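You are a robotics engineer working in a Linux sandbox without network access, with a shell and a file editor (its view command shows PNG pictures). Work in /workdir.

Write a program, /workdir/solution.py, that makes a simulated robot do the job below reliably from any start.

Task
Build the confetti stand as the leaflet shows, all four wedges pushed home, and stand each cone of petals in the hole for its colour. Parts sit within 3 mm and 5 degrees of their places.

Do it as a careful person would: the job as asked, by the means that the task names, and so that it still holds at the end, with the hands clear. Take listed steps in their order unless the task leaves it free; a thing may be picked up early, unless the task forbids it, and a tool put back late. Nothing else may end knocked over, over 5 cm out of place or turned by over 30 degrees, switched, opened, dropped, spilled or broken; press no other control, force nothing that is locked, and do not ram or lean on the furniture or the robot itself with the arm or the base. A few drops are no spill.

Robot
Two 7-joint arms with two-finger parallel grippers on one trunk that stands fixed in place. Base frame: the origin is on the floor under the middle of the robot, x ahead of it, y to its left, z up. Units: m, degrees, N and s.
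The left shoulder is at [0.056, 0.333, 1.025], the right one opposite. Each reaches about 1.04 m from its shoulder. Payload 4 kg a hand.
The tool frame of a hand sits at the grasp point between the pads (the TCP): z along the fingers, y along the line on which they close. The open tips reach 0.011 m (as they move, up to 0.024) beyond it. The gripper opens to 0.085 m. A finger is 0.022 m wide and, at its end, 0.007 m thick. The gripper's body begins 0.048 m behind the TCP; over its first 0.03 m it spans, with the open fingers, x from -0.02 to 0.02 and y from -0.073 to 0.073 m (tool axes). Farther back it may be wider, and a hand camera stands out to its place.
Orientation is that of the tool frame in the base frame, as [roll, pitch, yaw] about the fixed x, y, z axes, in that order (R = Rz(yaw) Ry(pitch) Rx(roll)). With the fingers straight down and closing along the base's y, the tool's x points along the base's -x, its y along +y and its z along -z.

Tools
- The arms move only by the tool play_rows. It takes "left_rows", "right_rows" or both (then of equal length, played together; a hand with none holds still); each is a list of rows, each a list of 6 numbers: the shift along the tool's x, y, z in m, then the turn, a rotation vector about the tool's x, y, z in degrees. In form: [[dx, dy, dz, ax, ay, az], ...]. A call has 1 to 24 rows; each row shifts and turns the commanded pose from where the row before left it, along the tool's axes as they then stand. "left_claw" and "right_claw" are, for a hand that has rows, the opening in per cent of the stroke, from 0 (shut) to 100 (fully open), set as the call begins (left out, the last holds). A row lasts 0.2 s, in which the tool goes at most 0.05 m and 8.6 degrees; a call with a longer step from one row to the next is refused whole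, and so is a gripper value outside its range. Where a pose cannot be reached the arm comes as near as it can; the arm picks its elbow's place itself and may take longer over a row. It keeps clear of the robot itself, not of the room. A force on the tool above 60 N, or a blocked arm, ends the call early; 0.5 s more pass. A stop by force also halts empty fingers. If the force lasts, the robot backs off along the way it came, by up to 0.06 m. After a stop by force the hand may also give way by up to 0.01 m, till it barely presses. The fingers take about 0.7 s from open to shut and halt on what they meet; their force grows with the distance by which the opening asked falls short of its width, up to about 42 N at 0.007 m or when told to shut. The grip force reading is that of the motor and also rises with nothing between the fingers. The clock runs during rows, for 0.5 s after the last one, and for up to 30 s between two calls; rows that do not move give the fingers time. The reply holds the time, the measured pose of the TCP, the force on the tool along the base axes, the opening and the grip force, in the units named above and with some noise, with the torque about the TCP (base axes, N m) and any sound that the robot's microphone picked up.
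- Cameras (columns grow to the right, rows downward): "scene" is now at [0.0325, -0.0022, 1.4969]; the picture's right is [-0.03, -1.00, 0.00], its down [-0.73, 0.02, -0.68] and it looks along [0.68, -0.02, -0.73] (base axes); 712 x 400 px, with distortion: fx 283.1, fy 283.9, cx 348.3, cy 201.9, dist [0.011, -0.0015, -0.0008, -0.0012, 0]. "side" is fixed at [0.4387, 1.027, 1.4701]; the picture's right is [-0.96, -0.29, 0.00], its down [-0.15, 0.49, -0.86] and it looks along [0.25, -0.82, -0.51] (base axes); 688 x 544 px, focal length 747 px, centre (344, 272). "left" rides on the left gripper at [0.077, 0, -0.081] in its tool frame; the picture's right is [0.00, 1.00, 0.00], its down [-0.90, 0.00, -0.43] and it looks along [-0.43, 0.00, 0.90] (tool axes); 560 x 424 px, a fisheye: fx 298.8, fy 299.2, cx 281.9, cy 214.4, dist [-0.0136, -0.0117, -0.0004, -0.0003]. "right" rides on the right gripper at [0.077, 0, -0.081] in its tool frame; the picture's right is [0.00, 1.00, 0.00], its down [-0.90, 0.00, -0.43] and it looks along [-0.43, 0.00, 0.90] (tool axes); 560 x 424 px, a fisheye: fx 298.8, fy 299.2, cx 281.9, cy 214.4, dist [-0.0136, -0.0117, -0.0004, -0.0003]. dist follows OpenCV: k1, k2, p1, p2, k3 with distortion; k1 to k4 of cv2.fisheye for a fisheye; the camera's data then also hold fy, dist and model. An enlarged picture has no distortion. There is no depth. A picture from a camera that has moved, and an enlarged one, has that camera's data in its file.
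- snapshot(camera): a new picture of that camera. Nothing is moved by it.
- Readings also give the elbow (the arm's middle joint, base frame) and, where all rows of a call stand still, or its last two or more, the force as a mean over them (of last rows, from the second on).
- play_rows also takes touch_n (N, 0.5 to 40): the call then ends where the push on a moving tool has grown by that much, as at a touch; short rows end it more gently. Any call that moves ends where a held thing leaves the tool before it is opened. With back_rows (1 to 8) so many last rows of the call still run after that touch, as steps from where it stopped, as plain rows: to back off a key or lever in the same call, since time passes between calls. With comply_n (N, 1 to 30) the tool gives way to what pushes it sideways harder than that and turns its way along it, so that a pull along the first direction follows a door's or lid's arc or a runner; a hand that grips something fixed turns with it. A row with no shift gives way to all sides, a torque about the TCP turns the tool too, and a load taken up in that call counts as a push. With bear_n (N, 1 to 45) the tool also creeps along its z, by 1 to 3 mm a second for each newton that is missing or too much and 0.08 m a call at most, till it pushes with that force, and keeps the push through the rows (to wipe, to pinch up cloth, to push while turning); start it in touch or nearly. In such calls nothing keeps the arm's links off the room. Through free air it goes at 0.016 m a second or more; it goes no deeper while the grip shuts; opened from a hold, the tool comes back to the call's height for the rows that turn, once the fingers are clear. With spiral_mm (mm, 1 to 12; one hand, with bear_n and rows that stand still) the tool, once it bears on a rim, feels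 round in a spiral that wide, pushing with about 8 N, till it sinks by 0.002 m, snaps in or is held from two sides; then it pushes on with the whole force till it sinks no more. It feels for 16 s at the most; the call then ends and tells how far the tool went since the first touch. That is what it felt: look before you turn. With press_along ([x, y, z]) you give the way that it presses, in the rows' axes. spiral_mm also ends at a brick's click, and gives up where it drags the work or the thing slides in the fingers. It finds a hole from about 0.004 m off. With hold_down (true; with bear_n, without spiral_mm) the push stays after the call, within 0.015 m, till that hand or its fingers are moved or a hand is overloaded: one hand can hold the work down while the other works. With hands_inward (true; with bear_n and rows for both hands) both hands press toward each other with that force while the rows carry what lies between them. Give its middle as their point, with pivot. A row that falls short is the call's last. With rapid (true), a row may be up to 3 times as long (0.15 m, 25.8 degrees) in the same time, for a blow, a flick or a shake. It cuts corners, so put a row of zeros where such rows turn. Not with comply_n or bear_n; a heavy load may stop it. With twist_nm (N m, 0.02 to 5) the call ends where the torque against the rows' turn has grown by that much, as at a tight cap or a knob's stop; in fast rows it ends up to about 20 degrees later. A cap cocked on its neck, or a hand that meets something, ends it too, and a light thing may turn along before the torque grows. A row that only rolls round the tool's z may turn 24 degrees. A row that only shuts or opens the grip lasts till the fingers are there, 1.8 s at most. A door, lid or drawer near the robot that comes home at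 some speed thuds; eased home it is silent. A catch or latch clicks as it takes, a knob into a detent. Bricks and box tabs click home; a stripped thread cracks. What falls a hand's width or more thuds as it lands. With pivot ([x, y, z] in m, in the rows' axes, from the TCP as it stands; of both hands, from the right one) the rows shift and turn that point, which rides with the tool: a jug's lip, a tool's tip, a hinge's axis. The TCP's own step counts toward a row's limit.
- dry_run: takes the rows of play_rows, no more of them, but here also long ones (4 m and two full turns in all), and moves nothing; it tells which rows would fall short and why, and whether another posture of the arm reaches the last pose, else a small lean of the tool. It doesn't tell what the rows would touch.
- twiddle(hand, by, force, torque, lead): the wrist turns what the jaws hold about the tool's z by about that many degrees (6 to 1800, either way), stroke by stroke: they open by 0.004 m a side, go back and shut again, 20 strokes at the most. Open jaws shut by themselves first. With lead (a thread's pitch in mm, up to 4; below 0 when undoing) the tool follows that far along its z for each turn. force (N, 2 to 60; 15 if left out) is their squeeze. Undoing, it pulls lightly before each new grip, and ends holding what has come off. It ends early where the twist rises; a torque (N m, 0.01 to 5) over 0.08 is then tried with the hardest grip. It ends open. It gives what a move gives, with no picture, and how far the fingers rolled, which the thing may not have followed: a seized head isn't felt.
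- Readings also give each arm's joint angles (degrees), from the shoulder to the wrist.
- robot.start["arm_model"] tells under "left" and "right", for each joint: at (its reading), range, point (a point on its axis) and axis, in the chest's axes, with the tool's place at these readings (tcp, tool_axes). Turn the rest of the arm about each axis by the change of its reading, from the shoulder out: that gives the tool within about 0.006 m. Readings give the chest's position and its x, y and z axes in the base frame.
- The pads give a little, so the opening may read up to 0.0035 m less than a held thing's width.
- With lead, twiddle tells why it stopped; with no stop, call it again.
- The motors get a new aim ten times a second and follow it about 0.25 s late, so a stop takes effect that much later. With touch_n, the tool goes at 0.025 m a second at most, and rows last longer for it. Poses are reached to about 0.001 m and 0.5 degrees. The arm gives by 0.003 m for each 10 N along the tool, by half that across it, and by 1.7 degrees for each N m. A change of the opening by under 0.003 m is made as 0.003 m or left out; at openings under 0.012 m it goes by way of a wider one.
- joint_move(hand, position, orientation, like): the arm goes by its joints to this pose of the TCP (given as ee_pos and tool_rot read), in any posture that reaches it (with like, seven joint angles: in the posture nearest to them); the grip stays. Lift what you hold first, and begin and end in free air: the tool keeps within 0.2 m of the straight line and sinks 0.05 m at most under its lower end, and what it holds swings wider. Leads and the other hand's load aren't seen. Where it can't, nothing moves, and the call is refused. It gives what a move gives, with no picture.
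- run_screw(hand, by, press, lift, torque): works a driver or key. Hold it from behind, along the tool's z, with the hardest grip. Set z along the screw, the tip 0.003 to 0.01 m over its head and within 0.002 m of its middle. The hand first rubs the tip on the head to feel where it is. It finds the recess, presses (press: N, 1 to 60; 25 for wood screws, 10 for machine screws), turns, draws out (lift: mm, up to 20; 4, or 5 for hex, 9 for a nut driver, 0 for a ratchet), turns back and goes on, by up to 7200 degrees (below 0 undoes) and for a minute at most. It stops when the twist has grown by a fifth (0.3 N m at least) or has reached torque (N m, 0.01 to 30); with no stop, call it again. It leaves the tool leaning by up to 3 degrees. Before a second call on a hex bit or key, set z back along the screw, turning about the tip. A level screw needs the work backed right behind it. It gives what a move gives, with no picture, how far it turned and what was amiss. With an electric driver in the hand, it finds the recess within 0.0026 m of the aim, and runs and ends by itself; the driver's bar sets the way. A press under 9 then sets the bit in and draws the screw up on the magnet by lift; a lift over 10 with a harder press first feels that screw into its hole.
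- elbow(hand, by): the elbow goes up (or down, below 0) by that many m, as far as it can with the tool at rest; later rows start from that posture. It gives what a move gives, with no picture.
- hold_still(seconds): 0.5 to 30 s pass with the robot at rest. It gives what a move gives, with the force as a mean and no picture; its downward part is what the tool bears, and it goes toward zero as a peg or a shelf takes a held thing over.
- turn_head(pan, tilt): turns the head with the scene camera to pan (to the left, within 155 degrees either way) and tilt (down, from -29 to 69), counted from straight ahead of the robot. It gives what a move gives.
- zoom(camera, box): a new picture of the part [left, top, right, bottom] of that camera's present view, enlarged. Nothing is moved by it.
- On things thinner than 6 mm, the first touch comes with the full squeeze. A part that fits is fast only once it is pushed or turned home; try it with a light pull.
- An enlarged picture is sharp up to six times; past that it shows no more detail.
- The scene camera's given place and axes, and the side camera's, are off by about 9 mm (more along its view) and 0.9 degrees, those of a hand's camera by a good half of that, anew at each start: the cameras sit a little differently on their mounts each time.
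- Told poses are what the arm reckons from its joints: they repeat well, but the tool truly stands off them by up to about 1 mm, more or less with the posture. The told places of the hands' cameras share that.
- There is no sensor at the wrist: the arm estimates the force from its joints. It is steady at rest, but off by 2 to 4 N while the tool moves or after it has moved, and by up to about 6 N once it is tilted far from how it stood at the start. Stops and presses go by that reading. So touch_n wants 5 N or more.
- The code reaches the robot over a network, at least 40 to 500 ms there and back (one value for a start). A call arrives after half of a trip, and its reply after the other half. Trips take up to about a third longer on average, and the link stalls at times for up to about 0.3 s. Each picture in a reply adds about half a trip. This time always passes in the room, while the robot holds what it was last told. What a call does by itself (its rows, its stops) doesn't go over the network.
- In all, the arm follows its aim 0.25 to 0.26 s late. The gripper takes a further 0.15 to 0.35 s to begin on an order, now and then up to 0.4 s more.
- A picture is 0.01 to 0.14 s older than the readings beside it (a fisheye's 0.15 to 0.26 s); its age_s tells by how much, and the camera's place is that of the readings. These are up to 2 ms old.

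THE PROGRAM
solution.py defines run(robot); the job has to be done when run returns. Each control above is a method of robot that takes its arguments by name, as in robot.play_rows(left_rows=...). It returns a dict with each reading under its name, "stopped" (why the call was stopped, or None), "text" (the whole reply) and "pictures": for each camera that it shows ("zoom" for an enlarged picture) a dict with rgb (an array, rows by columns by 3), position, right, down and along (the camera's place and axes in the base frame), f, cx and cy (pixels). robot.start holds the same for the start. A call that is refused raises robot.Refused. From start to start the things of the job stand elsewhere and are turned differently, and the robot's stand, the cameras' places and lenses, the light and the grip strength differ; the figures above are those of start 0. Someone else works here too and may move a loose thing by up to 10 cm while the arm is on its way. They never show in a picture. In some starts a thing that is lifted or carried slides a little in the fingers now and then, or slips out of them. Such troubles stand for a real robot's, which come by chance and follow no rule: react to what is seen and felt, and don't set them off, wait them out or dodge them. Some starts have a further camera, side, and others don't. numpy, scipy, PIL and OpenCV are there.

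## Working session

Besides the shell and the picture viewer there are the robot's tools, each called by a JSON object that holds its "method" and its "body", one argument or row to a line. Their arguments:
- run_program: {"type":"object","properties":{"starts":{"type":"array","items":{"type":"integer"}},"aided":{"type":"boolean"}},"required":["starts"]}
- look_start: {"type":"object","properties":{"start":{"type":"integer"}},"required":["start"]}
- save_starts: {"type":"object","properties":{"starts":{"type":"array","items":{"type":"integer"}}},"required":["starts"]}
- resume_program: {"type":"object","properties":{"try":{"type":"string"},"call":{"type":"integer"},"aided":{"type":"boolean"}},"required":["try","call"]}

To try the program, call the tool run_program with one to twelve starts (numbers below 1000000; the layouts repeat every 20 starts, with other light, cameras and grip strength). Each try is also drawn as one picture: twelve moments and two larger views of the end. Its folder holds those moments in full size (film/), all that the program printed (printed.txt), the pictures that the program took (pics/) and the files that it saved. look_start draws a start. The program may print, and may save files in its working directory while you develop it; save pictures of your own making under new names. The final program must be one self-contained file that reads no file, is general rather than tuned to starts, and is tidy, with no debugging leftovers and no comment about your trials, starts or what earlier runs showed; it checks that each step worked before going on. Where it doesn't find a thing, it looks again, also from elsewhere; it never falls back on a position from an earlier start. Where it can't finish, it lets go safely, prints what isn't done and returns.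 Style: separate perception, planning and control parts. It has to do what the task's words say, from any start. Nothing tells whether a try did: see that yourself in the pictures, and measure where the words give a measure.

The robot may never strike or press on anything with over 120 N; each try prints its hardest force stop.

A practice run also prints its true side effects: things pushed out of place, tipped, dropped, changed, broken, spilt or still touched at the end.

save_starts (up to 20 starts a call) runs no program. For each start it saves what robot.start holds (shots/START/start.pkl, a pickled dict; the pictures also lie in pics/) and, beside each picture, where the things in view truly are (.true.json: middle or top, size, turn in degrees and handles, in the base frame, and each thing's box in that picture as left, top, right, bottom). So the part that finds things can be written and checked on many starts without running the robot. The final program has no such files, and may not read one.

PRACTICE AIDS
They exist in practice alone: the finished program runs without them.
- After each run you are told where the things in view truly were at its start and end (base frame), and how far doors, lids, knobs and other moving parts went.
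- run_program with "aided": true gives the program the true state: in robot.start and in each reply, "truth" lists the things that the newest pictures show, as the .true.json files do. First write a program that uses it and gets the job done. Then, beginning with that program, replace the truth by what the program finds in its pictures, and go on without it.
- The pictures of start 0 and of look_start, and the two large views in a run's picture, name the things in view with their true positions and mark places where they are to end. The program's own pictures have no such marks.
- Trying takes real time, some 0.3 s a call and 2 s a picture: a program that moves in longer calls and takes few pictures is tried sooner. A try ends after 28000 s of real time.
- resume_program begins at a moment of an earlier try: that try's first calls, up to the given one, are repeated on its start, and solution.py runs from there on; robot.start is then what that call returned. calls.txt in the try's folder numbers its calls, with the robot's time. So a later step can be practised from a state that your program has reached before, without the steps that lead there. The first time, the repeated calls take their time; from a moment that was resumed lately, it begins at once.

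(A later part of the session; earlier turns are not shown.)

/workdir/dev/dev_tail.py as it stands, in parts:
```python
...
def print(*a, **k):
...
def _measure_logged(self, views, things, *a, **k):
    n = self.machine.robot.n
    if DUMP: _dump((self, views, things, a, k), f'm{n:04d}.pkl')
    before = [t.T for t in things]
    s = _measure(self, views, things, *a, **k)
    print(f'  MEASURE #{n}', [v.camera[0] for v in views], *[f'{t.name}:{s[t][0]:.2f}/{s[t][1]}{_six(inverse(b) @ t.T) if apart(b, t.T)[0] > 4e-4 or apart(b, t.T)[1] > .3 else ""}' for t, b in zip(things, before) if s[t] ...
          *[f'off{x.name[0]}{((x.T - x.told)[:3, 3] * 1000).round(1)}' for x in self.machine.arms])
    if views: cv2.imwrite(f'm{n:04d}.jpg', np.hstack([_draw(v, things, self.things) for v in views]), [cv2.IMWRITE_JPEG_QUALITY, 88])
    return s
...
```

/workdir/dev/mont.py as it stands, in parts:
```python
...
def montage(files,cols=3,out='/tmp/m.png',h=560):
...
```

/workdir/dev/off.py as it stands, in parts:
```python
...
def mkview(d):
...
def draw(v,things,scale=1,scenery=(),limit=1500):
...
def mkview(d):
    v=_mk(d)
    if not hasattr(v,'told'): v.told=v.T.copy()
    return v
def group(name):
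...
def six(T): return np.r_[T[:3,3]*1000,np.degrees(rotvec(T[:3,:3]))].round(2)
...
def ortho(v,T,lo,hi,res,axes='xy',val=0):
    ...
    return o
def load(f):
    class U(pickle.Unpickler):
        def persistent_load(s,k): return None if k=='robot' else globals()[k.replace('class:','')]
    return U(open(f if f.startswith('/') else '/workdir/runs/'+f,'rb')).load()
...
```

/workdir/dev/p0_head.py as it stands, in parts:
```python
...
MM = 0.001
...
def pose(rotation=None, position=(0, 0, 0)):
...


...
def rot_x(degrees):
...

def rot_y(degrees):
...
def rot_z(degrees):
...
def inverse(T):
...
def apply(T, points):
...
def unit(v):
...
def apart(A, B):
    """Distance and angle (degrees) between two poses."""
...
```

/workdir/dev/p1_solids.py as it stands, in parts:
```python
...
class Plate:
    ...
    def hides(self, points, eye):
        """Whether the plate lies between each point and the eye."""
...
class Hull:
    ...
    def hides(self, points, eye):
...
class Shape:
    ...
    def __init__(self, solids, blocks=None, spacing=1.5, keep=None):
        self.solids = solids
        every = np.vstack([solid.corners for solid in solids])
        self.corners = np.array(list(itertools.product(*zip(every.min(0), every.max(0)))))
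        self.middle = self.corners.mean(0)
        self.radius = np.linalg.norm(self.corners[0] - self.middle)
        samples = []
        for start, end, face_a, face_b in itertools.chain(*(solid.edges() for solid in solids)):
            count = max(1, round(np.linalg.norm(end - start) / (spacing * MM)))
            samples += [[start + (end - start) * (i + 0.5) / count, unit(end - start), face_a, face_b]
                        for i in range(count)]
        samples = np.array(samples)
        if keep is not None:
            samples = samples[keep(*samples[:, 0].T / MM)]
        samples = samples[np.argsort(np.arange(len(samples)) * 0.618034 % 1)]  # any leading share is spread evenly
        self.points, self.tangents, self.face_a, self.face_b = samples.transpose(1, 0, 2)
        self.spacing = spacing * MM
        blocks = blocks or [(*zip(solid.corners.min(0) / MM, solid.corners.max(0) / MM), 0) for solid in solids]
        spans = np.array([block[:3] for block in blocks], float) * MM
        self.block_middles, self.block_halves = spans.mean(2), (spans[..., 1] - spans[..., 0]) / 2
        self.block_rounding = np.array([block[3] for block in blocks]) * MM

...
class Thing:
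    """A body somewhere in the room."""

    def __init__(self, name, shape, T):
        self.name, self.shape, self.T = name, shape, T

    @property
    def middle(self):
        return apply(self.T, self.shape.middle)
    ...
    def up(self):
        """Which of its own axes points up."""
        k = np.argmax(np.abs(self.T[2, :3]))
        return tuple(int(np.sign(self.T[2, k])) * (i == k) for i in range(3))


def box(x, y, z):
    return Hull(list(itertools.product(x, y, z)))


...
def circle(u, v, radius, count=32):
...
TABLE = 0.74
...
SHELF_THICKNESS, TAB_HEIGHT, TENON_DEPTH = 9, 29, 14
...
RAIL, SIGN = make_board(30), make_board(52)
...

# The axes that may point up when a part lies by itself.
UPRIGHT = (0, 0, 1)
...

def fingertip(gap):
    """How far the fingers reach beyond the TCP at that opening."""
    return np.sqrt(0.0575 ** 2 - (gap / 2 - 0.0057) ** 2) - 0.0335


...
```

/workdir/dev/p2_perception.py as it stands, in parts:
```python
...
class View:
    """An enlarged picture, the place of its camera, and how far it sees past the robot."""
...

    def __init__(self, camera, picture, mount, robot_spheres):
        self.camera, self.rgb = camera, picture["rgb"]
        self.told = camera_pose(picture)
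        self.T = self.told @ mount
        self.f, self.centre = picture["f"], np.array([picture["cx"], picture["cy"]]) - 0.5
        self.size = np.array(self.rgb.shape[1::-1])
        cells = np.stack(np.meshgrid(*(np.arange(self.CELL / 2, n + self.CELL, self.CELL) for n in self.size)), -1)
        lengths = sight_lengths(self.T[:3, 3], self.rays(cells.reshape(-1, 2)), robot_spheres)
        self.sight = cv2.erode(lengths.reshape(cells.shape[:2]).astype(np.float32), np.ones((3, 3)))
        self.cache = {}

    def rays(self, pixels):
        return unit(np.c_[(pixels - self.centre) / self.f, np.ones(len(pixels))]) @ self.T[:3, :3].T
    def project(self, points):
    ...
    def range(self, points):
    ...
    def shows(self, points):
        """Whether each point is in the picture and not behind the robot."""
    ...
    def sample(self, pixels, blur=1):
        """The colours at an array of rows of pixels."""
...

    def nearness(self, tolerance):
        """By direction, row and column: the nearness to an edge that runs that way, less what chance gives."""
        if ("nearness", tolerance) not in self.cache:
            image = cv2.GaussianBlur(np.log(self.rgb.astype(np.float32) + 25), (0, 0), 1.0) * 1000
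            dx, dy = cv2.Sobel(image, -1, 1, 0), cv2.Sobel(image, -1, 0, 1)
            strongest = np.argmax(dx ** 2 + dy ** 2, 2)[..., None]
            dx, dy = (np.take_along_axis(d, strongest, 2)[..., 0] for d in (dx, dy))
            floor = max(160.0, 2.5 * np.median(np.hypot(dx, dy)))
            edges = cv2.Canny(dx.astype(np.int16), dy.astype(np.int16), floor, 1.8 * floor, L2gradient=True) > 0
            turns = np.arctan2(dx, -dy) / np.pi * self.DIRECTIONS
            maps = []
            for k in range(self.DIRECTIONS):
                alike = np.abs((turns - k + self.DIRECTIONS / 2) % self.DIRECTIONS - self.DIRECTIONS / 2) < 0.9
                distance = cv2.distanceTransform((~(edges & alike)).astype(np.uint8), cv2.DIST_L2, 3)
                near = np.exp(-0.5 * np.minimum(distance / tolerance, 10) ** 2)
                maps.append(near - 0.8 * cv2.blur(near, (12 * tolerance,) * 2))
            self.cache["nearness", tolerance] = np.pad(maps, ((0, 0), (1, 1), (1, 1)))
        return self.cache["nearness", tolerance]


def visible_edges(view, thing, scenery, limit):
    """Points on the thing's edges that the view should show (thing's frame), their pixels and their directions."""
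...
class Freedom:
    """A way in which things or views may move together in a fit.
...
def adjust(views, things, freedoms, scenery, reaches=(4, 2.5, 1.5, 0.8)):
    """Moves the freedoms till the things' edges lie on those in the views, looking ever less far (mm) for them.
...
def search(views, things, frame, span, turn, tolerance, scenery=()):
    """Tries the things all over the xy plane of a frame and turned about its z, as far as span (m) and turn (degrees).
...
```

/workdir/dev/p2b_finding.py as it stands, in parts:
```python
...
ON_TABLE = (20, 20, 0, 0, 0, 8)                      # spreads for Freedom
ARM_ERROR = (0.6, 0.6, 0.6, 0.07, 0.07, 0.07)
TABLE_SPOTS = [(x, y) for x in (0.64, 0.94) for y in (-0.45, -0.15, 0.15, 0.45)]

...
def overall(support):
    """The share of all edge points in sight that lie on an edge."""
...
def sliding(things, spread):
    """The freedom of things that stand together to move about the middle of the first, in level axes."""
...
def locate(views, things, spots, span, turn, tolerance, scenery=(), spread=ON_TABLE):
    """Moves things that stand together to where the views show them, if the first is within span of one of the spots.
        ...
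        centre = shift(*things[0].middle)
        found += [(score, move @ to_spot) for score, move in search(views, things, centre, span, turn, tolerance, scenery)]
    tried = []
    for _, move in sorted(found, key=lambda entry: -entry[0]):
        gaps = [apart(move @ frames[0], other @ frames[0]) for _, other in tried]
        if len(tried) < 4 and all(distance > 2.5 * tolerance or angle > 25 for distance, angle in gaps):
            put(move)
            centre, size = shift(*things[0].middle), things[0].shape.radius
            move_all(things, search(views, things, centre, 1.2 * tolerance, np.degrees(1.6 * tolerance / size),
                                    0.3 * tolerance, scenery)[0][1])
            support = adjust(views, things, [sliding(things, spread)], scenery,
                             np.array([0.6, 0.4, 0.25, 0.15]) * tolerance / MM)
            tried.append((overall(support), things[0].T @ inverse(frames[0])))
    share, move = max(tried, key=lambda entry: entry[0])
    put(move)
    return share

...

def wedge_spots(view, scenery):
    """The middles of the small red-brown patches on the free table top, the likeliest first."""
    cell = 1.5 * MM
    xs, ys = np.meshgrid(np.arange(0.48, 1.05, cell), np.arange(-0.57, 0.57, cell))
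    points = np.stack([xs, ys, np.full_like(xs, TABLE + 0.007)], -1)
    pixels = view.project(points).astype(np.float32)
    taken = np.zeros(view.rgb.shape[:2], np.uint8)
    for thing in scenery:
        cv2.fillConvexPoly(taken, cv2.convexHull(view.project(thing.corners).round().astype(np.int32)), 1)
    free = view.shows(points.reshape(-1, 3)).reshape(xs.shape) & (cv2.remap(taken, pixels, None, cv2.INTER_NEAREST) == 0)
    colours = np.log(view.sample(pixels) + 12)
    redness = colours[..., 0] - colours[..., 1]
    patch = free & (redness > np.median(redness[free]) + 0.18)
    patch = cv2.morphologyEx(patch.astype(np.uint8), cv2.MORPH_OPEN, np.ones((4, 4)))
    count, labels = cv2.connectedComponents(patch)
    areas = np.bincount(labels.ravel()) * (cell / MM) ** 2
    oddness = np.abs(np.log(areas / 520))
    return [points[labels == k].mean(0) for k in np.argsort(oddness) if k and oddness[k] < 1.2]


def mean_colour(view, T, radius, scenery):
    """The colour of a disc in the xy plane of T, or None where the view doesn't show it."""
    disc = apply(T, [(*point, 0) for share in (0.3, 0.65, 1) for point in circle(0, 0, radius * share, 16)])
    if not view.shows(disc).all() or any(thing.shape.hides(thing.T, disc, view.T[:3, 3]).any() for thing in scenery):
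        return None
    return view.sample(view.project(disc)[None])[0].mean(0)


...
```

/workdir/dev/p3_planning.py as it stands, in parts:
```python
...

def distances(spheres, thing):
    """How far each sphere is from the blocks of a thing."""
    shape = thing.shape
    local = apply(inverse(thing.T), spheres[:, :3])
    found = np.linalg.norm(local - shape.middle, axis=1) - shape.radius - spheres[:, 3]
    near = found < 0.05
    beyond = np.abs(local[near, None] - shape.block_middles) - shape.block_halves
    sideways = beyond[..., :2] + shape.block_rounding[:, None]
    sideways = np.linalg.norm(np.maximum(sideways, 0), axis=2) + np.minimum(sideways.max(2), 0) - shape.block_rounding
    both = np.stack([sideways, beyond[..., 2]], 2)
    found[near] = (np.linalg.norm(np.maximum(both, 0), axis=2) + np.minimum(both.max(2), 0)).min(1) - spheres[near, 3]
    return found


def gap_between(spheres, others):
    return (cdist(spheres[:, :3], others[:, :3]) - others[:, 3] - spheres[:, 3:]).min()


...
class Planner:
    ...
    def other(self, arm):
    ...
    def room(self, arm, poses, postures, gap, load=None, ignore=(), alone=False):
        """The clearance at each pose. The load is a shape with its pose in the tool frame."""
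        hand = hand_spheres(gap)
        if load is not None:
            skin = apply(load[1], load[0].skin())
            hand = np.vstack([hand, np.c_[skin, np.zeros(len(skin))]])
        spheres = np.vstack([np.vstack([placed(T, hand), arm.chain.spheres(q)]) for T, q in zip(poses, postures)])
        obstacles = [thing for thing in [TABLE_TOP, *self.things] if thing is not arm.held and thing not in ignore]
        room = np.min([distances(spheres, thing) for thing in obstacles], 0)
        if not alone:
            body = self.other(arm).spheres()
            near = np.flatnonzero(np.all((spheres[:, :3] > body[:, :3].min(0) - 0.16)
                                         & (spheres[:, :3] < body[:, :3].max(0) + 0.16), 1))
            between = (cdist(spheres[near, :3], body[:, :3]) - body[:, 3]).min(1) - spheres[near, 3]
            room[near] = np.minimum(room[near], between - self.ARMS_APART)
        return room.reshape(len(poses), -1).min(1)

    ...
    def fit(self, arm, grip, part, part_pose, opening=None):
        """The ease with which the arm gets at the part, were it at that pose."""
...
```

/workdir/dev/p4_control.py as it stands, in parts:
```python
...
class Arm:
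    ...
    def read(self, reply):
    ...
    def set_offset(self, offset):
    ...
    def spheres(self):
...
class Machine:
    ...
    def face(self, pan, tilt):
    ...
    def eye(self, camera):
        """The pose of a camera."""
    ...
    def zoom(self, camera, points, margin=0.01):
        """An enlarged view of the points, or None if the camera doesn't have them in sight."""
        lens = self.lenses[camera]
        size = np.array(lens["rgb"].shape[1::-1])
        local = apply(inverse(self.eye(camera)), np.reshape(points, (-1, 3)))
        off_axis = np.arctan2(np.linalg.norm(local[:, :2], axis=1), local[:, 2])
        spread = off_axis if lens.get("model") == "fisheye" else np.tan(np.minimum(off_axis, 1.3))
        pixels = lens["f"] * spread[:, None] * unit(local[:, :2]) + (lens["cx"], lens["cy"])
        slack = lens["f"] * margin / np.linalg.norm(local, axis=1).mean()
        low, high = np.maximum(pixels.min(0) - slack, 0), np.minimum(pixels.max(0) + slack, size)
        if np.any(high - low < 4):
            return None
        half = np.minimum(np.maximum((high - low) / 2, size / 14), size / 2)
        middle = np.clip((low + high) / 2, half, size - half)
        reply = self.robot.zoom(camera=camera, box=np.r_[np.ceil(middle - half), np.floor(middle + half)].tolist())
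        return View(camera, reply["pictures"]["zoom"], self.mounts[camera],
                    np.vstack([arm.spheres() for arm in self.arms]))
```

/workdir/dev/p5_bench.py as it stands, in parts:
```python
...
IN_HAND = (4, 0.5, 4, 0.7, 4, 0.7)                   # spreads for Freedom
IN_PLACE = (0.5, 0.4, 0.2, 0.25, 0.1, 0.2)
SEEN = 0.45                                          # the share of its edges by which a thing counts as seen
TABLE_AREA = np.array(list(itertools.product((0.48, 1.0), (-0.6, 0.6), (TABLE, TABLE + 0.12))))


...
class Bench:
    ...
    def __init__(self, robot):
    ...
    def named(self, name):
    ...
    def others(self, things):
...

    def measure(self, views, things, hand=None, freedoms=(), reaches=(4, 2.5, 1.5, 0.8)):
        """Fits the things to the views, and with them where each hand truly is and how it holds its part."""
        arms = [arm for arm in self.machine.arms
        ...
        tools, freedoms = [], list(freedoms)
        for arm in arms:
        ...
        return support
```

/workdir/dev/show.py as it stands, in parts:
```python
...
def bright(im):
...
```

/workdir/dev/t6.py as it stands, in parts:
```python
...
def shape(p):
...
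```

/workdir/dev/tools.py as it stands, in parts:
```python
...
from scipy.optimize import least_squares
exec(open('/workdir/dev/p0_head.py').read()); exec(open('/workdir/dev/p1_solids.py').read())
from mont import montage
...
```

View /tmp/a.png

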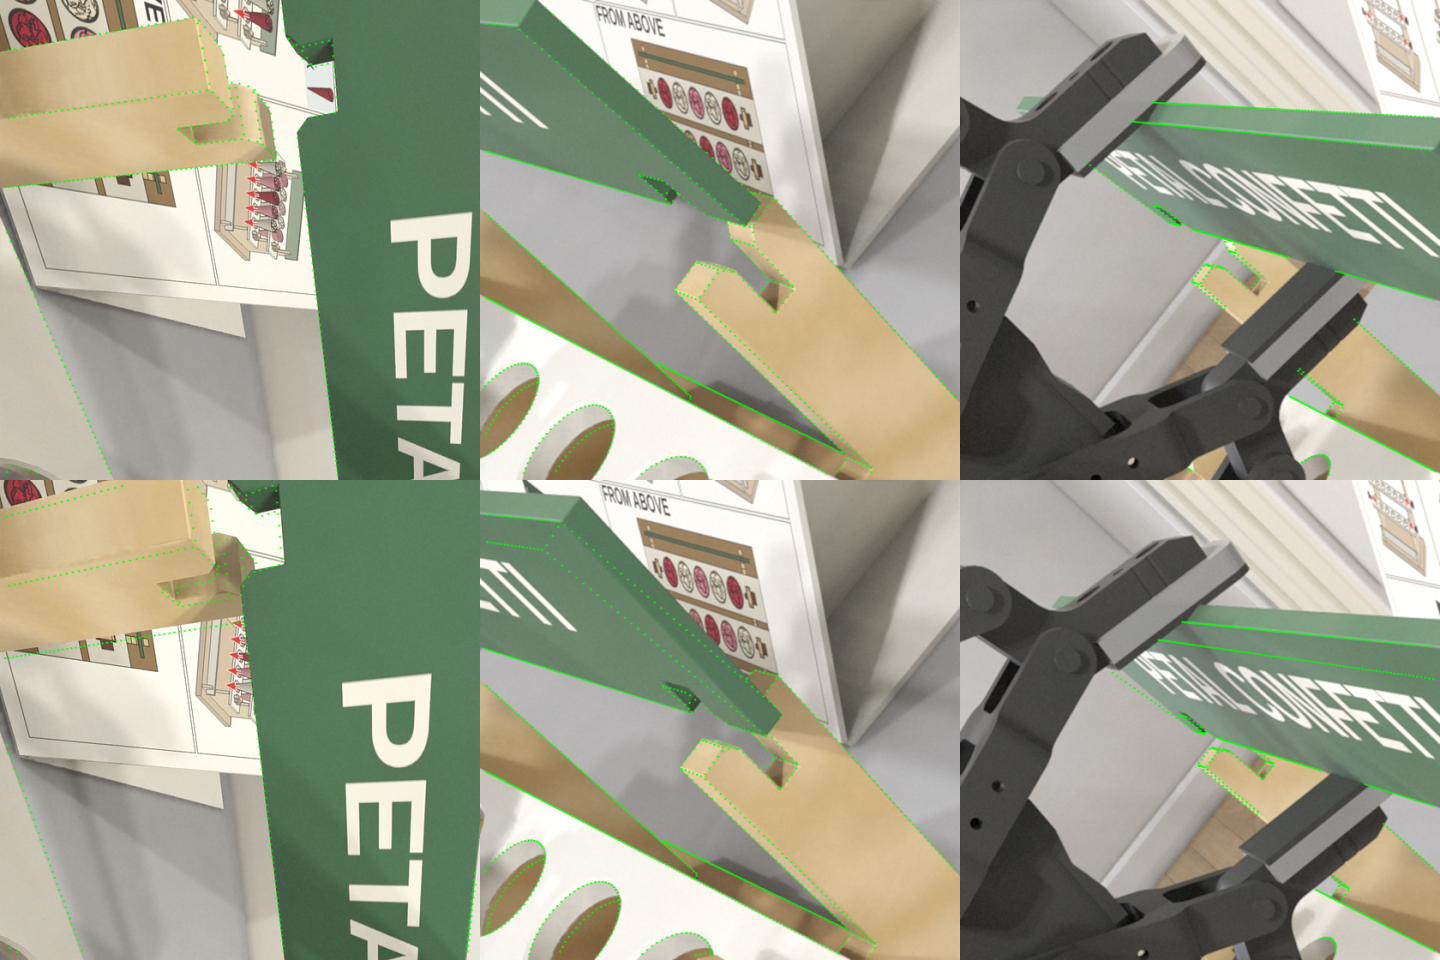

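```bash
cd /workdir/dev && mkdir -p old && cp p*.py old/ && python3 - <<'EOF'
s=open('p1_solids.py').read()
s=s.replace('''        samples = samples[np.argsort(np.arange(len(samples)) * 0.618034 % 1)]  # any leading share is spread evenly
''','''        # Any leading share of the points is spread over the whole body, with more weight on the rarer directions.
        ways = np.argmax(np.abs(samples[:, 1]), 1)
        samples = samples[np.argsort(np.arange(len(samples)) * 0.618034 % 1 * np.sqrt(np.bincount(ways)[ways]))]
''')
open('p1_solids.py','w').write(s)
s=open('p2b_finding.py').read()
s=s.replace("search(views, things, centre, 1.2 * tolerance, np.degrees","search(views, things, centre, 2.1 * tolerance, np.degrees")
open('p2b_finding.py','w').write(s)
s=open('p5_bench.py').read()
i=s.index('    def measure(self')
s=s[:i]+'''    def measure(self, views, things, hand=None, free=(), slid=False):
        """Fits the things to the views, and with them where each hand truly is and how it holds its part.

        Free things may have left their group a little; with slid, a held part is also sought all over the pads.
        """
        arms = [arm for arm in self.machine.arms
                if arm is hand or arm.held in things or any(view.camera == arm.name for view in views)]
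        tools = {arm: Thing("tool", None, arm.T) for arm in arms}
        before = {item: item.T for item in [*views, *self.things, *tools.values()]}
        starts = [(NEAR, {}), (WIDE, {})]
        for arm in arms:
            if slid and arm.held in things:
                part, pads = arm.held, arm.T @ pose(rot_x(90))
                move = search(views, [part], pads, min(0.02, part.shape.radius / 3), 20, 0.002, self.others([part]))[0][1]
                starts.append((NEAR, {part: move @ part.T}))
        fits = []
        for reaches, changes in starts:
            for item, T in {**before, **changes}.items():
                item.T = T
            support = adjust(views, things, self._freedoms(views, things, tools, free), self.things, reaches)
            score = sum(count * (share - 0.4) for share, count in support.values())
            fits.append((score - 12 * len(fits), support, {item: item.T for item in before}))
        _, support, after = max(fits, key=lambda fit: fit[0])
        for item, T in after.items():
            item.T = T
        for arm, tool in tools.items():
            if arm.held in things:
                arm.grip = inverse(tool.T) @ arm.held.T
            arm.set_offset(tool.T @ inverse(arm.told))
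        return support

    def _freedoms(self, views, things, tools, free):
        freedoms = [Freedom([thing], (2, 2, 2, 1, 1, 1)) for thing in free]
        for arm, tool in tools.items():
            held = [arm.held] if arm.held in things else []
            riders = [view for view in views if view.camera == arm.name] + held
            freedoms += [Freedom(held, IN_HAND, tool), Freedom([tool, *riders], ARM_ERROR, tool)]
            freedoms[-1].moved = inverse(arm.told) @ tool.T
        for group in self.groups:
            if any(thing in things for thing in group) and all(arm.held not in group for arm in tools):
                freedoms.append(sliding(group, (4, 4, 0.1, 0, 0, 2 if len(group) > 1 else 5)))
                freedoms += [Freedom([thing], IN_PLACE) for thing in group[1:] if thing in things]
        return freedoms
'''
s=s.replace('''SEEN = 0.45 ''','''NEAR, WIDE = (2, 1.3, 0.8), (5, 3, 1.5, 0.8)         # how far (mm) the rounds of a fit look for edges
SEEN = 0.45 ''')
open('p5_bench.py','w').write(s)
s=open('p4_control.py').read()
s=s.replace('''        return View(camera, reply["pictures"]["zoom"], self.mounts[camera],
                    np.vstack([arm.spheres() for arm in self.arms]))''','''        offset = np.eye(4) if camera == "scene" else getattr(self, camera).offset
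        return View(camera, reply["pictures"]["zoom"], offset, self.mounts[camera],
                    np.vstack([arm.spheres() for arm in self.arms]))''')
open('p4_control.py','w').write(s)
s=open('p2_perception.py').read()
s=s.replace("def __init__(self, camera, picture, mount, robot_spheres):","def __init__(self, camera, picture, offset, mount, robot_spheres):").replace("self.T = self.told @ mount","self.T = offset @ self.told @ mount")
open('p2_perception.py','w').write(s)
EOF
cat > t12.py <<'EOF'
"""replay dumped measures (old API) with the new measure"""
from off import *
import re
def old(f):
    bench, views, things, a, k = load(f)
    for v in views:
        v.cache = {}
        if v.camera != 'scene': v.T = getattr(bench.machine, v.camera).offset @ v.T
    free = [fr.items[0] for fr in k.get('freedoms', [])]
    return bench, views, things, (a[0] if a else None), free, k.get('reaches', (4,))[0] > 6
for run in sys.argv[1].split(','):
    log = open(f'/workdir/runs/{run}/log.txt').read()
    for f in sorted(glob.glob(f'/workdir/runs/{run}/m0*.pkl')):
        n = int(f[-8:-4])
        if len(sys.argv) > 2 and str(n) not in sys.argv[2].split(','): continue
        bench, views, things, hand, free, slid = old(f)
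        before = [t.T for t in things]; t0 = time.time()
        s = bench.measure(views, things, hand, free, slid)
        held = [arm.held for arm in bench.machine.arms if arm.held in things]
        if not held: continue
        t = held[0]; b = before[things.index(t)]
        was = re.search(rf'MEASURE #{n} \[.*?\] \w+:([\d.]+)/\d+(\[[^\]]*\])?', log)
        print(n, t.name, 'slid' if slid else '', f'{s[t][0]:.2f}/{s[t][1]}', six(inverse(b) @ t.T).round(1), f'all {overall(s):.2f} {time.time()-t0:.1f}s | was', was.group(1), re.sub(' +',' ',was.group(2) or ''))
EOF
python3 t12.py 019_start4
```

```text
51 side slid 0.98/187 [ 1.8  0.7 -1.5 -0.6  0.   0.1] all 0.83 0.7s | was 0.83 [ 2.3 0.5 -2.2 -0.7 -0.2 -0.1]
55 side  0.96/191 [ 0.9 -0.2  3.7  0.3  0.1  0.1] all 0.87 0.1s | was 0.96 [ 0.8 -0.2 3.3 0.3 0.1 0.1]
59 side  0.97/202 [-0.  -0.2  0.2  0.   0.  -0. ] all 0.87 0.1s | was 0.97 [-2. 0.8 -2.9 0.1 0.1 -0.2]
63 side  0.95/185 [ 0.4 -0.6  1.  -0.  -0.1  0. ] all 0.68 0.1s | was 0.96 [ 1.1 -0.6 1.2 -0. -0.2 0.1]
67 side  0.96/190 [ 0.6 -0.3  1.9 -0.1  0.1  0.1] all 0.87 0.1s | was 0.96 [-0.3 0.5 -3. -0. 0.2 -0. ]
71 side  0.95/186 [ 0.2 -0.   0.4  0.1 -0.2  0. ] all 0.78 0.1s | was 0.94 [ 0.8 -0.7 4.8 0.1 -0.3 0.1]
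93 side slid 0.92/540 [ 0.5 -0.3  0.2 -0.4 -0.2  0.1] all 0.83 1.0s | was 0.91 [ 0.5 -0.3 0.2 -0.3 -0.2 0.1]
97 side  0.92/553 [ 0.4 -0.1 -0.5  0.  -0.  -0. ] all 0.86 0.2s | was 0.86 
121 rail slid 0.98/1078 [ 0.8 -0.3  0.9 -0.  -0.6  0.1] all 0.89 2.3s | was 0.98 [ 0.7 -0.2 0.9 -0.1 -0.5 0.1]
128 rail  0.98/1081 [ 0.2  0.1 -0.2  0.1 -0.  -0.1] all 0.90 0.4s | was 0.97 
135 rail  0.98/1033 [ 0.3 -0.1 -0.   0.1 -0.   0. ] all 0.89 0.4s | was 0.97 
142 rail  0.97/1031 [-0.2  0.  -0.  -0.   0.1 -0. ] all 0.88 0.5s | was 0.97 
149 rail  0.98/1035 [ 0.  0.  0. -0.  0. -0.] all 0.89 0.4s | was 0.97 
156 rail  0.98/1036 [ 0. -0.  0.  0.  0. -0.] all 0.89 0.4s | was 0.97 
175 shelf slid 0.62/746 [-1.5 -0.3  0.4  0.2 -0.1 -0.4] all 0.61 1.2s | was 0.64 [-1.4 -0.2 0.4 0. -0.1 -0.5]
181 shelf  0.69/909 [ 0.5 -0.  -0.6  0.1  0.1  0.2] all 0.68 0.1s | was 0.71 [ 0.7 0. -0.8 -0. 0.1 0.1]
195 shelf slid 0.69/1563 [ 0.  -0.2 -0.6 -0.2  0.   0.2] all 0.77 2.9s | was 0.71 [ 0.3 -0. -0.8 -0.4 0.1 -0. ]
202 shelf  0.71/1564 [-0.5 -0.1  0.2  0.2 -0.1  0.1] all 0.78 0.5s | was 0.73 
221 shelf slid 0.63/746 [-1.3 -0.1  0.7 -0.  -0.1 -0.3] all 0.61 1.2s | was 0.63 [-1.3 -0.1 0.7 -0. -0. -0.3]
227 shelf  0.67/906 [ 0.5 -0.1 -0.7 -0.  -0.2  0. ] all 0.66 0.1s | was 0.69 [ 0.5 -0. -0.7 -0. -0.2 0. ]
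241 shelf slid 0.70/1573 [-0.2 -0.  -0.6  0.   0.2  0.1] all 0.78 3.4s | was 0.73 [-0.2 -0. -0.6 0. 0.2 0.1]
248 shelf  0.70/1567 [-0.2 -0.  -0.1  0.  -0.2 -0. ] all 0.78 0.8s | was 0.73 [ 0. 0. -0.3 -0. -0.3 -0.1]
270 wedge slid 0.91/430 [-0.2  0.1  0.7 -0.5  0.3  0.6] all 0.82 0.7s | was 0.92 [-0.2 0. 0.7 -0.5 0.5 0.1]
274 wedge  0.82/196 [-1.2  0.2  0.1  0.4  5.2 -0.9] all 0.78 0.3s | was 0.81 [-1. 0.1 -0.2 0.3 5.8 -1.1]
278 wedge  0.87/208 [-0.3 -0.   0.7 -0.1 -0.   0.1] all 0.81 0.3s | was 0.88 [-0.1 -0.2 0.4 -0.3 -0. 0.1]
307 wedge slid 0.92/409 [-0.2  0.4  0.5 -0.3  0.3  0.2] all 0.83 0.7s | was 0.93 [-0.2 0.4 0.5 -0.3 0.3 0.2]
311 wedge  0.86/248 [-0.1 -0.   0.2  0.9 -0.3  0.5] all 0.79 0.3s | was 0.94 [-0.9 -0.2 0.1 -0.1 4.5 -0.9]
315 wedge  0.82/182 [-0.1 -0.5  0.1 -0.7  1.5 -0.6] all 0.76 0.3s | was 0.83 [-0.1 -0.5 0.1 -0.7 1.4 -0.6]
319 wedge  0.89/182 [ 0.1 -0.1 -0.2 -0.1  0.4  0. ] all 0.79 0.3s | was 0.89 [ 0.1 -0. -0.1 -0.4 0.7 -0.1]
350 wedge slid 0.94/348 [-1.3  0.9  0.9 -0.5 -1.2  0.2] all 0.83 0.7s | was 0.88 [-1.4 0.7 0.8 -0.6 -1.1 0.4]
354 wedge  0.82/156 [ 0.9 -0.2  0.2  0.2 -2.5  0.9] all 0.79 0.3s | was 0.80 [ 0.8 -0.1 0.2 0.6 -2.3 0.6]
358 wedge  0.89/138 [ 0.  -0.2  0.2 -1.  -0.6  0.3] all 0.79 0.3s | was 0.81 [-0.2 -0.2 0.2 -1. -0.1 0.2]
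388 wedge slid 0.94/302 [ 0.   0.8  1.  -0.8 -1.8  0.1] all 0.81 0.6s | was 0.91 [-0.1 0.9 0.9 -1.2 -1.8 0.1]
392 wedge  0.69/220 [ 0.1 -0.5  0.2 -1.2  0.2 -0.1] all 0.75 0.3s | was 0.67 [-0. -0.5 0.1 -0.8 0.8 -0.3]
419 sign slid 0.95/540 [ 0.7 -0.   1.  -0.  -1.  -0.1] all 0.91 1.0s | was 0.73 [-2.5 -0. 3.8 -0.1 4.3 -0.2]
425 sign  0.85/955 [ 1.7  0.9 -0.6  0.1  0.3  0. ] all 0.83 0.1s | was 0.85 [ 1.7 0.9 -0.6 0.1 0.3 0. ]
440 sign slid 0.87/1249 [ 2.1 -0.8 -2.8  0.2 -5.4 -0. ] all 0.81 2.6s | was 0.98 [ 2.2 -0.9 -3. 0.1 -5.4 -0.1]
447 sign  0.98/1261 [ 0.1 -0.1 -0.  -0.  -0.2  0. ] all 0.90 0.6s | was 0.62 [ 0.6 0.5 -0.6 -0. -5.5 0. ]
454 sign  0.73/1238 [ 1.1 -0.5  1.5  0.1  1.2 -0. ] all 0.79 0.6s | was 0.62 [ 0.3 -0.4 0.3 -0. -0.9 -0.1]
461 sign  0.73/1226 [ 0.8 -0.4  1.2  0.1  1.7  0.1] all 0.79 0.6s | was 0.53 [-0.1 -0.1 2.8 -0.1 -5.4 -0.1]
468 sign  0.61/1065 [-0.7  0.2  0.5  0.1  3.5 -0. ] all 0.71 0.6s | was 0.30 [-0.8 0.9 -4.3 -0.4 0.2 -0.2]
```

```bash
cd /workdir/dev && cat > /tmp/s.py <<'EOF'
import sys; sys.path.insert(0,'/workdir/dev'); sys.argv=sys.argv[:1]+['none','-1']
from show import *
def old(f):
    bench, views, things, a, k = load(f)
    for v in views:
        v.cache = {}
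        if v.camera != 'scene': v.T = getattr(bench.machine, v.camera).offset @ v.T
    return bench, views, things
ims=[]
for n in (55,274):
    bench, views, things = old(f'019_start4/m0{n:03d}.pkl')
    s=bench.measure(views,things)
    for v in views:
        v.rgb=bright(v.rgb); ims.append(draw(v,things,1,bench.things,500))
montage(ims,3,'/tmp/a.png',440)
EOF
python3 /tmp/s.py
```

```text
(no output)
```

View /tmp/a.png

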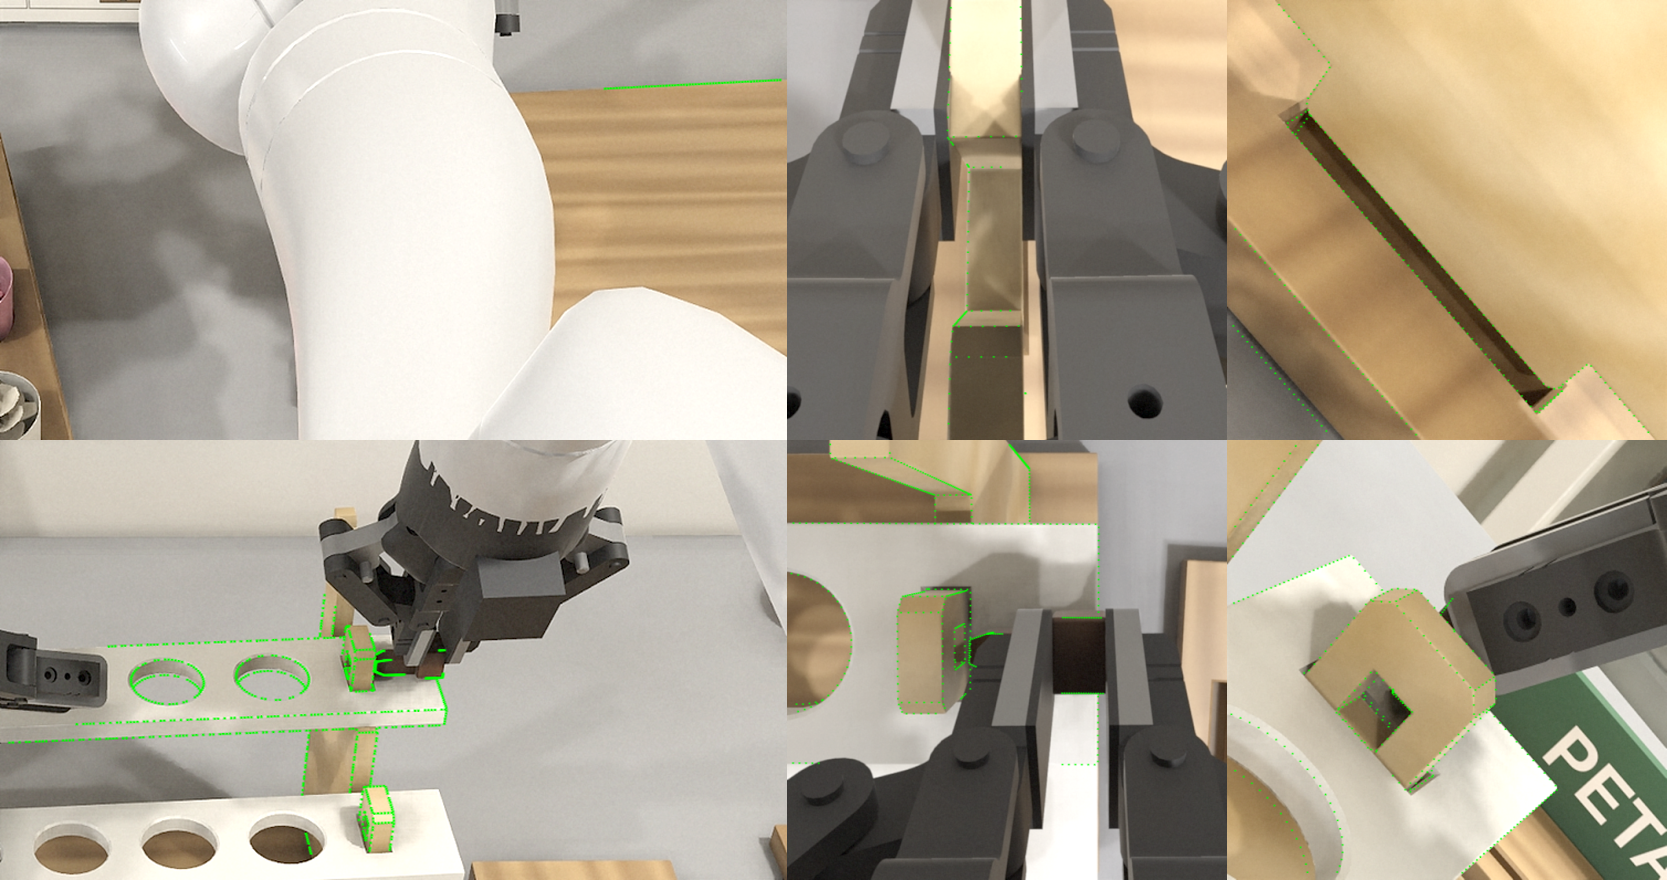

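```bash
cd /workdir/dev && python3 - <<'EOF'
# ---------- solids ----------
s=open('p1_solids.py').read()
s=s.replace('''    def __init__(self, name, shape, T):
        self.name, self.shape, self.T = name, shape, T
''','''    def __init__(self, name, shape, T):
        self.name, self.shape, self.T = name, shape, T
        self.origin = None                           # where a hand last took it from
        self.lost_at = None                          # while it is lost: the spot to look around
''')
s=s.replace('''        return tuple(int(np.sign(self.T[2, k])) * (i == k) for i in range(3))
''','''        return tuple(int(np.sign(self.T[2, k]) * (i == k)) for i in range(3))

    @property
    def lost(self):
        return self.lost_at is not None
''')
a=s.index('# The axes that may point up'); b=s.index('def fingertip')
s=s[:a]+'''# The axes that may point up when a part has fallen: it lies, or leans on something.
UPRIGHT = (0, 0, 1)
RESTS = {
    "side": [(0, sign * across, up) for across, up in ((1, 0), (1, 0.3), (1, 0.8), (0.4, 1)) for sign in (1, -1)],
    "rail": [(1, 0, 0), (1, 0, 0.5), (1, 0, -0.5), (0.6, 0, 1)],
    "sign": [(1, 0, 0), (1, 0, 0.5), (1, 0, -0.5), (0.6, 0, 1)],
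    "shelf": [UPRIGHT, (0.4, 0, 1)],
    "wedge": [UPRIGHT, (1, 0, 0), (-1, 0, 0), (0, 1, 0), (0, 0, -1)],
    "cone": [(1, 0, 0.175)],
}

# The turns in its own frame that leave a part as it is.
HALF_TURN = pose(rot_z(180))
SHELF_FLIP = pose(rot_y(180), (0, 0, -SHELF_THICKNESS * MM))
SYMMETRIES = {
    "side": [np.eye(4)],
    "rail": [np.eye(4), HALF_TURN],
    "sign": [np.eye(4)],
    "shelf": [np.eye(4), HALF_TURN, SHELF_FLIP, SHELF_FLIP @ HALF_TURN],
    "cone": [pose(rot_z(angle)) for angle in range(0, 360, 15)],
}


'''+s[b:]
open('p1_solids.py','w').write(s)

# ---------- perception ----------
s=open('p2_perception.py').read()
s=s.replace('''        self.cache = {}

    def rays''','''        self.explained = np.zeros(self.rgb.shape[:2], np.uint8)
        self.cache = {}

    def rays''')
s=s.replace('''    def nearness(self, tolerance):''','''    def explain(self, things):
        """Keeps the edges of these things out of later searches."""
        for thing in things:
            radius = max(2, round(1.3 * MM * self.f / self.range(thing.middle)))
            for pixel in visible_edges(self, thing, things, 4000)[1].round().astype(int).tolist():
                cv2.circle(self.explained, pixel, radius, 1, -1)
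        self.cache = {}

    def nearness(self, tolerance):''')
s=s.replace("1.8 * floor, L2gradient=True) > 0\n","1.8 * floor, L2gradient=True) > 0\n            edges &= self.explained == 0\n")
open('p2_perception.py','w').write(s)

s=open('p2b_finding.py').read()
s=s.replace('''ARM_ERROR = ''','''ANYHOW = (20, 20, 20, 15, 15, 15)
ARM_ERROR = ''')
a=s.index('def wedge_spots'); b=s.index('def mean_colour')
s=s[:a]+'''def locate_fallen(views, thing, starts, spot, span, turn, tolerance, scenery, spread):
    """Like locate for one thing that may lie in any of the ways that the starting poses give."""
    tried = []
    for thing.T in starts:
        locate(views, [thing], [spot], span, turn, tolerance, scenery, spread)
        support = adjust(views, [thing], [sliding([thing], spread)], scenery, (1.5 * tolerance / MM, 2.5, 1.5, 0.8))
        skin = apply(thing.T, thing.shape.skin())
        inside = max(np.mean(distances(skin, other) < MM) for other in scenery if other.name in RESTS)
        tried.append((overall(support) * (inside < 0.4 and skin[:, 2].min() > TABLE - 0.003), thing.T))
    share, thing.T = max(tried, key=lambda entry: entry[0])
    return share


def ground(point, scenery):
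    """The height of the highest top that lies under the point."""
    column = np.c_[np.tile(point[:2], (int((point[2] - TABLE) / MM) + 1, 1)), np.arange(TABLE, point[2] + MM, MM)[:int((point[2] - TABLE) / MM) + 1]]
    inside = np.any([distances(column, thing) < 0 for thing in scenery], 0)
    return max([TABLE, *column[inside, 2]])


def wedge_spots(view, scenery):
    """Where the view shows red-brown patches of a wedge's size, the likeliest first, each on the top that bears it."""
    colours = np.log(cv2.GaussianBlur(view.rgb.astype(np.float32), (0, 0), 0.8) + 12)
    redness = colours @ np.float32((1, -1.5, 0.5))
    table, known = np.zeros((2, *redness.shape), np.uint8)
    cv2.fillConvexPoly(table, cv2.convexHull(view.project(TABLE_AREA).round().astype(np.int32)), 1)
    for thing in scenery:
        if thing.name in ("wedge", "cone", "leaflet"):
            cv2.fillConvexPoly(known, cv2.convexHull(view.project(thing.corners).round().astype(np.int32)), 1)
    patches = (redness > np.median(redness[table > 0]) + 0.17) & (table > known)
    _, _, sizes, middles = cv2.connectedComponentsWithStats(cv2.morphologyEx(patches.astype(np.uint8), cv2.MORPH_OPEN,
                                                                             np.ones((2, 2))))
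    found, eye = [], view.T[:3, 3]
    for area, ray in zip(sizes[1:, cv2.CC_STAT_AREA], view.rays(middles[1:])):
        heights = np.arange(TABLE + 0.15, TABLE, -MM)
        points = eye + ray * ((heights + 0.007 - eye[2]) / min(ray[2], -0.1))[:, None]
        below = np.min([distances(points - (0, 0, 0.0075), thing) for thing in scenery], 0) < 0
        spot = points[np.argmax(below) if below.any() else -1]
        oddness = abs(np.log(area * (view.range(spot) / view.f / MM) ** 2 / 400))
        if oddness < 1.6 and view.shows(spot[None])[0]:
            found.append((oddness, spot))
    return [spot for _, spot in sorted(found, key=lambda entry: entry[0])]


def face_sign(views, sign, scenery):
    """Turns the sign's model so that its front is the lettered face. Returns whether a view showed a face well."""
    for view in views:
        facing = unit(apply(inverse(sign.T), view.T[:3, 3]) - SIGN.middle)[0]
        line = apply(sign.T, [np.array([3 * np.sign(facing), y, z]) * MM for z in (24, 30) for y in range(-96, 96, 2)])
        seen = view.shows(line) & ~np.any([thing.shape.hides(thing.T, line, view.T[:3, 3]) for thing in scenery], 0)
        seen = seen[1:] & seen[:-1]
        if abs(facing) > 0.2 and seen.sum() > 80:
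            jumps = np.abs(np.diff(np.log(view.sample(view.project(line)[None])[0].sum(1) + 30)))[seen]
            if (np.mean(jumps > 0.15) > 0.1) != (facing < 0):
                sign.T = sign.T @ HALF_TURN
            return True
    return False


'''+s[b:]
a=s.index('def ground'); b=s.index('def wedge_spots'); s=s[:a]+s[b:]
s=s.replace('''TABLE_SPOTS = ''','''TABLE_AREA = np.array(list(itertools.product((0.47, 1.0), (-0.6, 0.6), (TABLE, TABLE + 0.12))))
TABLE_SPOTS = ''')
open('p2b_finding.py','w').write(s)

# distances moves to the models, and takes points or spheres
s=open('p3_planning.py').read()
a=s.index('def distances'); b=s.index('def gap_between'); s=s[:a]+s[b:]
s=s.replace("np.min([distances(spheres, thing) for thing in obstacles], 0)","np.min([distances(spheres[:, :3], thing) for thing in obstacles], 0) - spheres[:, 3]")
open('p3_planning.py','w').write(s)
s=open('p1_solids.py').read()
s=s.replace('''def box(x, y, z):''','''def distances(points, thing):
    """How far each point is from the blocks of a thing (below 0 inside); for far points, a bound from below."""
    shape = thing.shape
    local = apply(inverse(thing.T), points)
    found = np.linalg.norm(local - shape.middle, axis=1) - shape.radius
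    near = found < 0.11
    beyond = np.abs(local[near, None] - shape.block_middles) - shape.block_halves
    sideways = beyond[..., :2] + shape.block_rounding[:, None]
    sideways = np.linalg.norm(np.maximum(sideways, 0), axis=2) + np.minimum(sideways.max(2), 0) - shape.block_rounding
    both = np.stack([sideways, beyond[..., 2]], 2)
    found[near] = (np.linalg.norm(np.maximum(both, 0), axis=2) + np.minimum(both.max(2), 0)).min(1)
    return found


def box(x, y, z):''')
open('p1_solids.py','w').write(s)
s=open('p5_bench.py').read()
s=s.replace("TABLE_AREA = np.array(list(itertools.product((0.48, 1.0), (-0.6, 0.6), (TABLE, TABLE + 0.12))))\n","")
open('p5_bench.py','w').write(s)
s=open('off.py').read()
s=s.replace("def load(f):","Thing.origin=Thing.lost_at=None\ndef load(f):")
s=s.replace("    if not hasattr(v,'told'): v.told=v.T.copy()","    if not hasattr(v,'told'): v.told=v.T.copy()\n    v.explained=np.zeros(v.rgb.shape[:2],np.uint8)")
s+="View.explained=0\n"
open('off.py','w').write(s)
EOF
cat > t13.py <<'EOF'
"""wedge spots and sign face on the survey views"""
from off import *
ims=[]
for run in sys.argv[1].split(','):
    ck=sorted(glob.glob(f'/workdir/runs/{run}/ck*.pkl'))[1]; job=load(ck); b=job.bench
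    vs=[mkview(pickle.load(open(f,'rb'))) for f in sorted(glob.glob(f'/workdir/runs/{run}/v*.pkl')) if int(f[-8:-4])<=int(ck[-8:-4])]
    wide=[v for v in vs if v.camera=='scene' and v.shows(np.array([[0.6,-0.5,.74],[0.6,0.5,.74]])).all()][-1]
    sc=[t for t in b.things if t.name!='wedge']; t0=time.time()
    spots=wedge_spots(wide,sc); W=b.named('wedge')
    print(run,len(spots),f'{time.time()-t0:.2f}s',[(round(min(np.linalg.norm(s-w.middle) for w in W)*1000)) for s in spots], [s.round(2) for s in spots[4:]])
    sign=b.named('sign')[0]; T=sign.T
    for S in (np.eye(4),HALF_TURN):
        sign.T=T@S; print('  sign',face_sign([wide],sign,b.others([sign])),apart(sign.T,T)[1].round())
    c=np.log(cv2.GaussianBlur(wide.rgb.astype(np.float32),(0,0),0.8)+12)@np.float32((1,-1.5,0.5)); c-=np.median(c)
    ims.append(cv2.cvtColor(np.clip(c*500+40,0,255).astype(np.uint8),cv2.COLOR_GRAY2BGR))
montage(ims,2,'/tmp/a.png',400)
EOF
python3 t13.py 019_start1,019_start2,019_start3,019_start4
```

```text
019_start1 4 0.02s [7, 5, 6, 5] []
  sign True 0.0
  sign True 0.0
019_start2 4 0.01s [5, 6, 6, 8] []
  sign True 0.0
  sign True 0.0
019_start3 4 0.01s [4, 4, 7, 9] []
  sign True 180.0
  sign True 180.0
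019_start4 4 0.01s [6, 5, 4, 7] []
  sign True 0.0
  sign True 0.0
```

```bash
cd /workdir/dev && cat > /tmp/s.py <<'EOF'
import sys; sys.path.insert(0,'/workdir/dev')
from off import *
ims=[]
for run in '019_start1,019_start2,019_start3,019_start4'.split(','):
    ck=sorted(glob.glob(f'/workdir/runs/{run}/ck*.pkl'))[1]; job=load(ck); b=job.bench
    vs=[mkview(pickle.load(open(f,'rb'))) for f in sorted(glob.glob(f'/workdir/runs/{run}/v*.pkl')) if int(f[-8:-4])<=int(ck[-8:-4])]
    sign=b.named('sign')[0]
    for view in [v for v in vs if v.camera=='scene' and v.shows(sign.middle[None]).all()][1:]:
        facing = unit(apply(inverse(sign.T), view.T[:3, 3]) - SIGN.middle)[0]
        line = apply(sign.T, [np.array([3 * np.sign(facing), y, z]) * MM for z in (24, 30) for y in range(-96, 96, 2)])
        j=np.abs(np.diff(np.log(view.sample(view.project(line)[None])[0].sum(1) + 30)))
        print(run,round(view.f),facing.round(2),view.shows(line).sum(),np.percentile(j,[25,50,75,90]))
        ims.append(ortho(view,sign.T,(-160,-5),(160,57),0.5,'yz',-2.5)[:,::-1].copy())
montage(ims,2,'/tmp/a.png',124)
EOF
python3 /tmp/s.py
```

```text
019_start1 1186 -0.39 182 [0.043 0.179 0.413 0.566]
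019_start1 1141 -0.39 192 [0.059 0.202 0.428 0.585]
019_start1 457 -0.39 192 [0.029 0.069 0.121 0.184]
019_start1 2140 -0.39 115 [0.022 0.072 0.44  0.799]
019_start2 1181 -0.34 126 [0.039 0.184 0.385 0.541]
019_start2 1099 -0.34 192 [0.066 0.214 0.438 0.598]
019_start2 454 -0.34 192 [0.041 0.088 0.154 0.213]
019_start2 1943 -0.34 173 [0.035 0.165 0.672 0.882]
019_start3 1133 -0.3 192 [0.05  0.165 0.359 0.495]
019_start3 1160 -0.3 192 [0.051 0.165 0.366 0.49 ]
019_start3 450 -0.3 192 [0.021 0.048 0.082 0.127]
019_start4 1186 -0.43 192 [0.046 0.225 0.523 0.685]
019_start4 1151 -0.43 192 [0.042 0.207 0.494 0.669]
019_start4 459 -0.43 192 [0.043 0.103 0.202 0.279]
```

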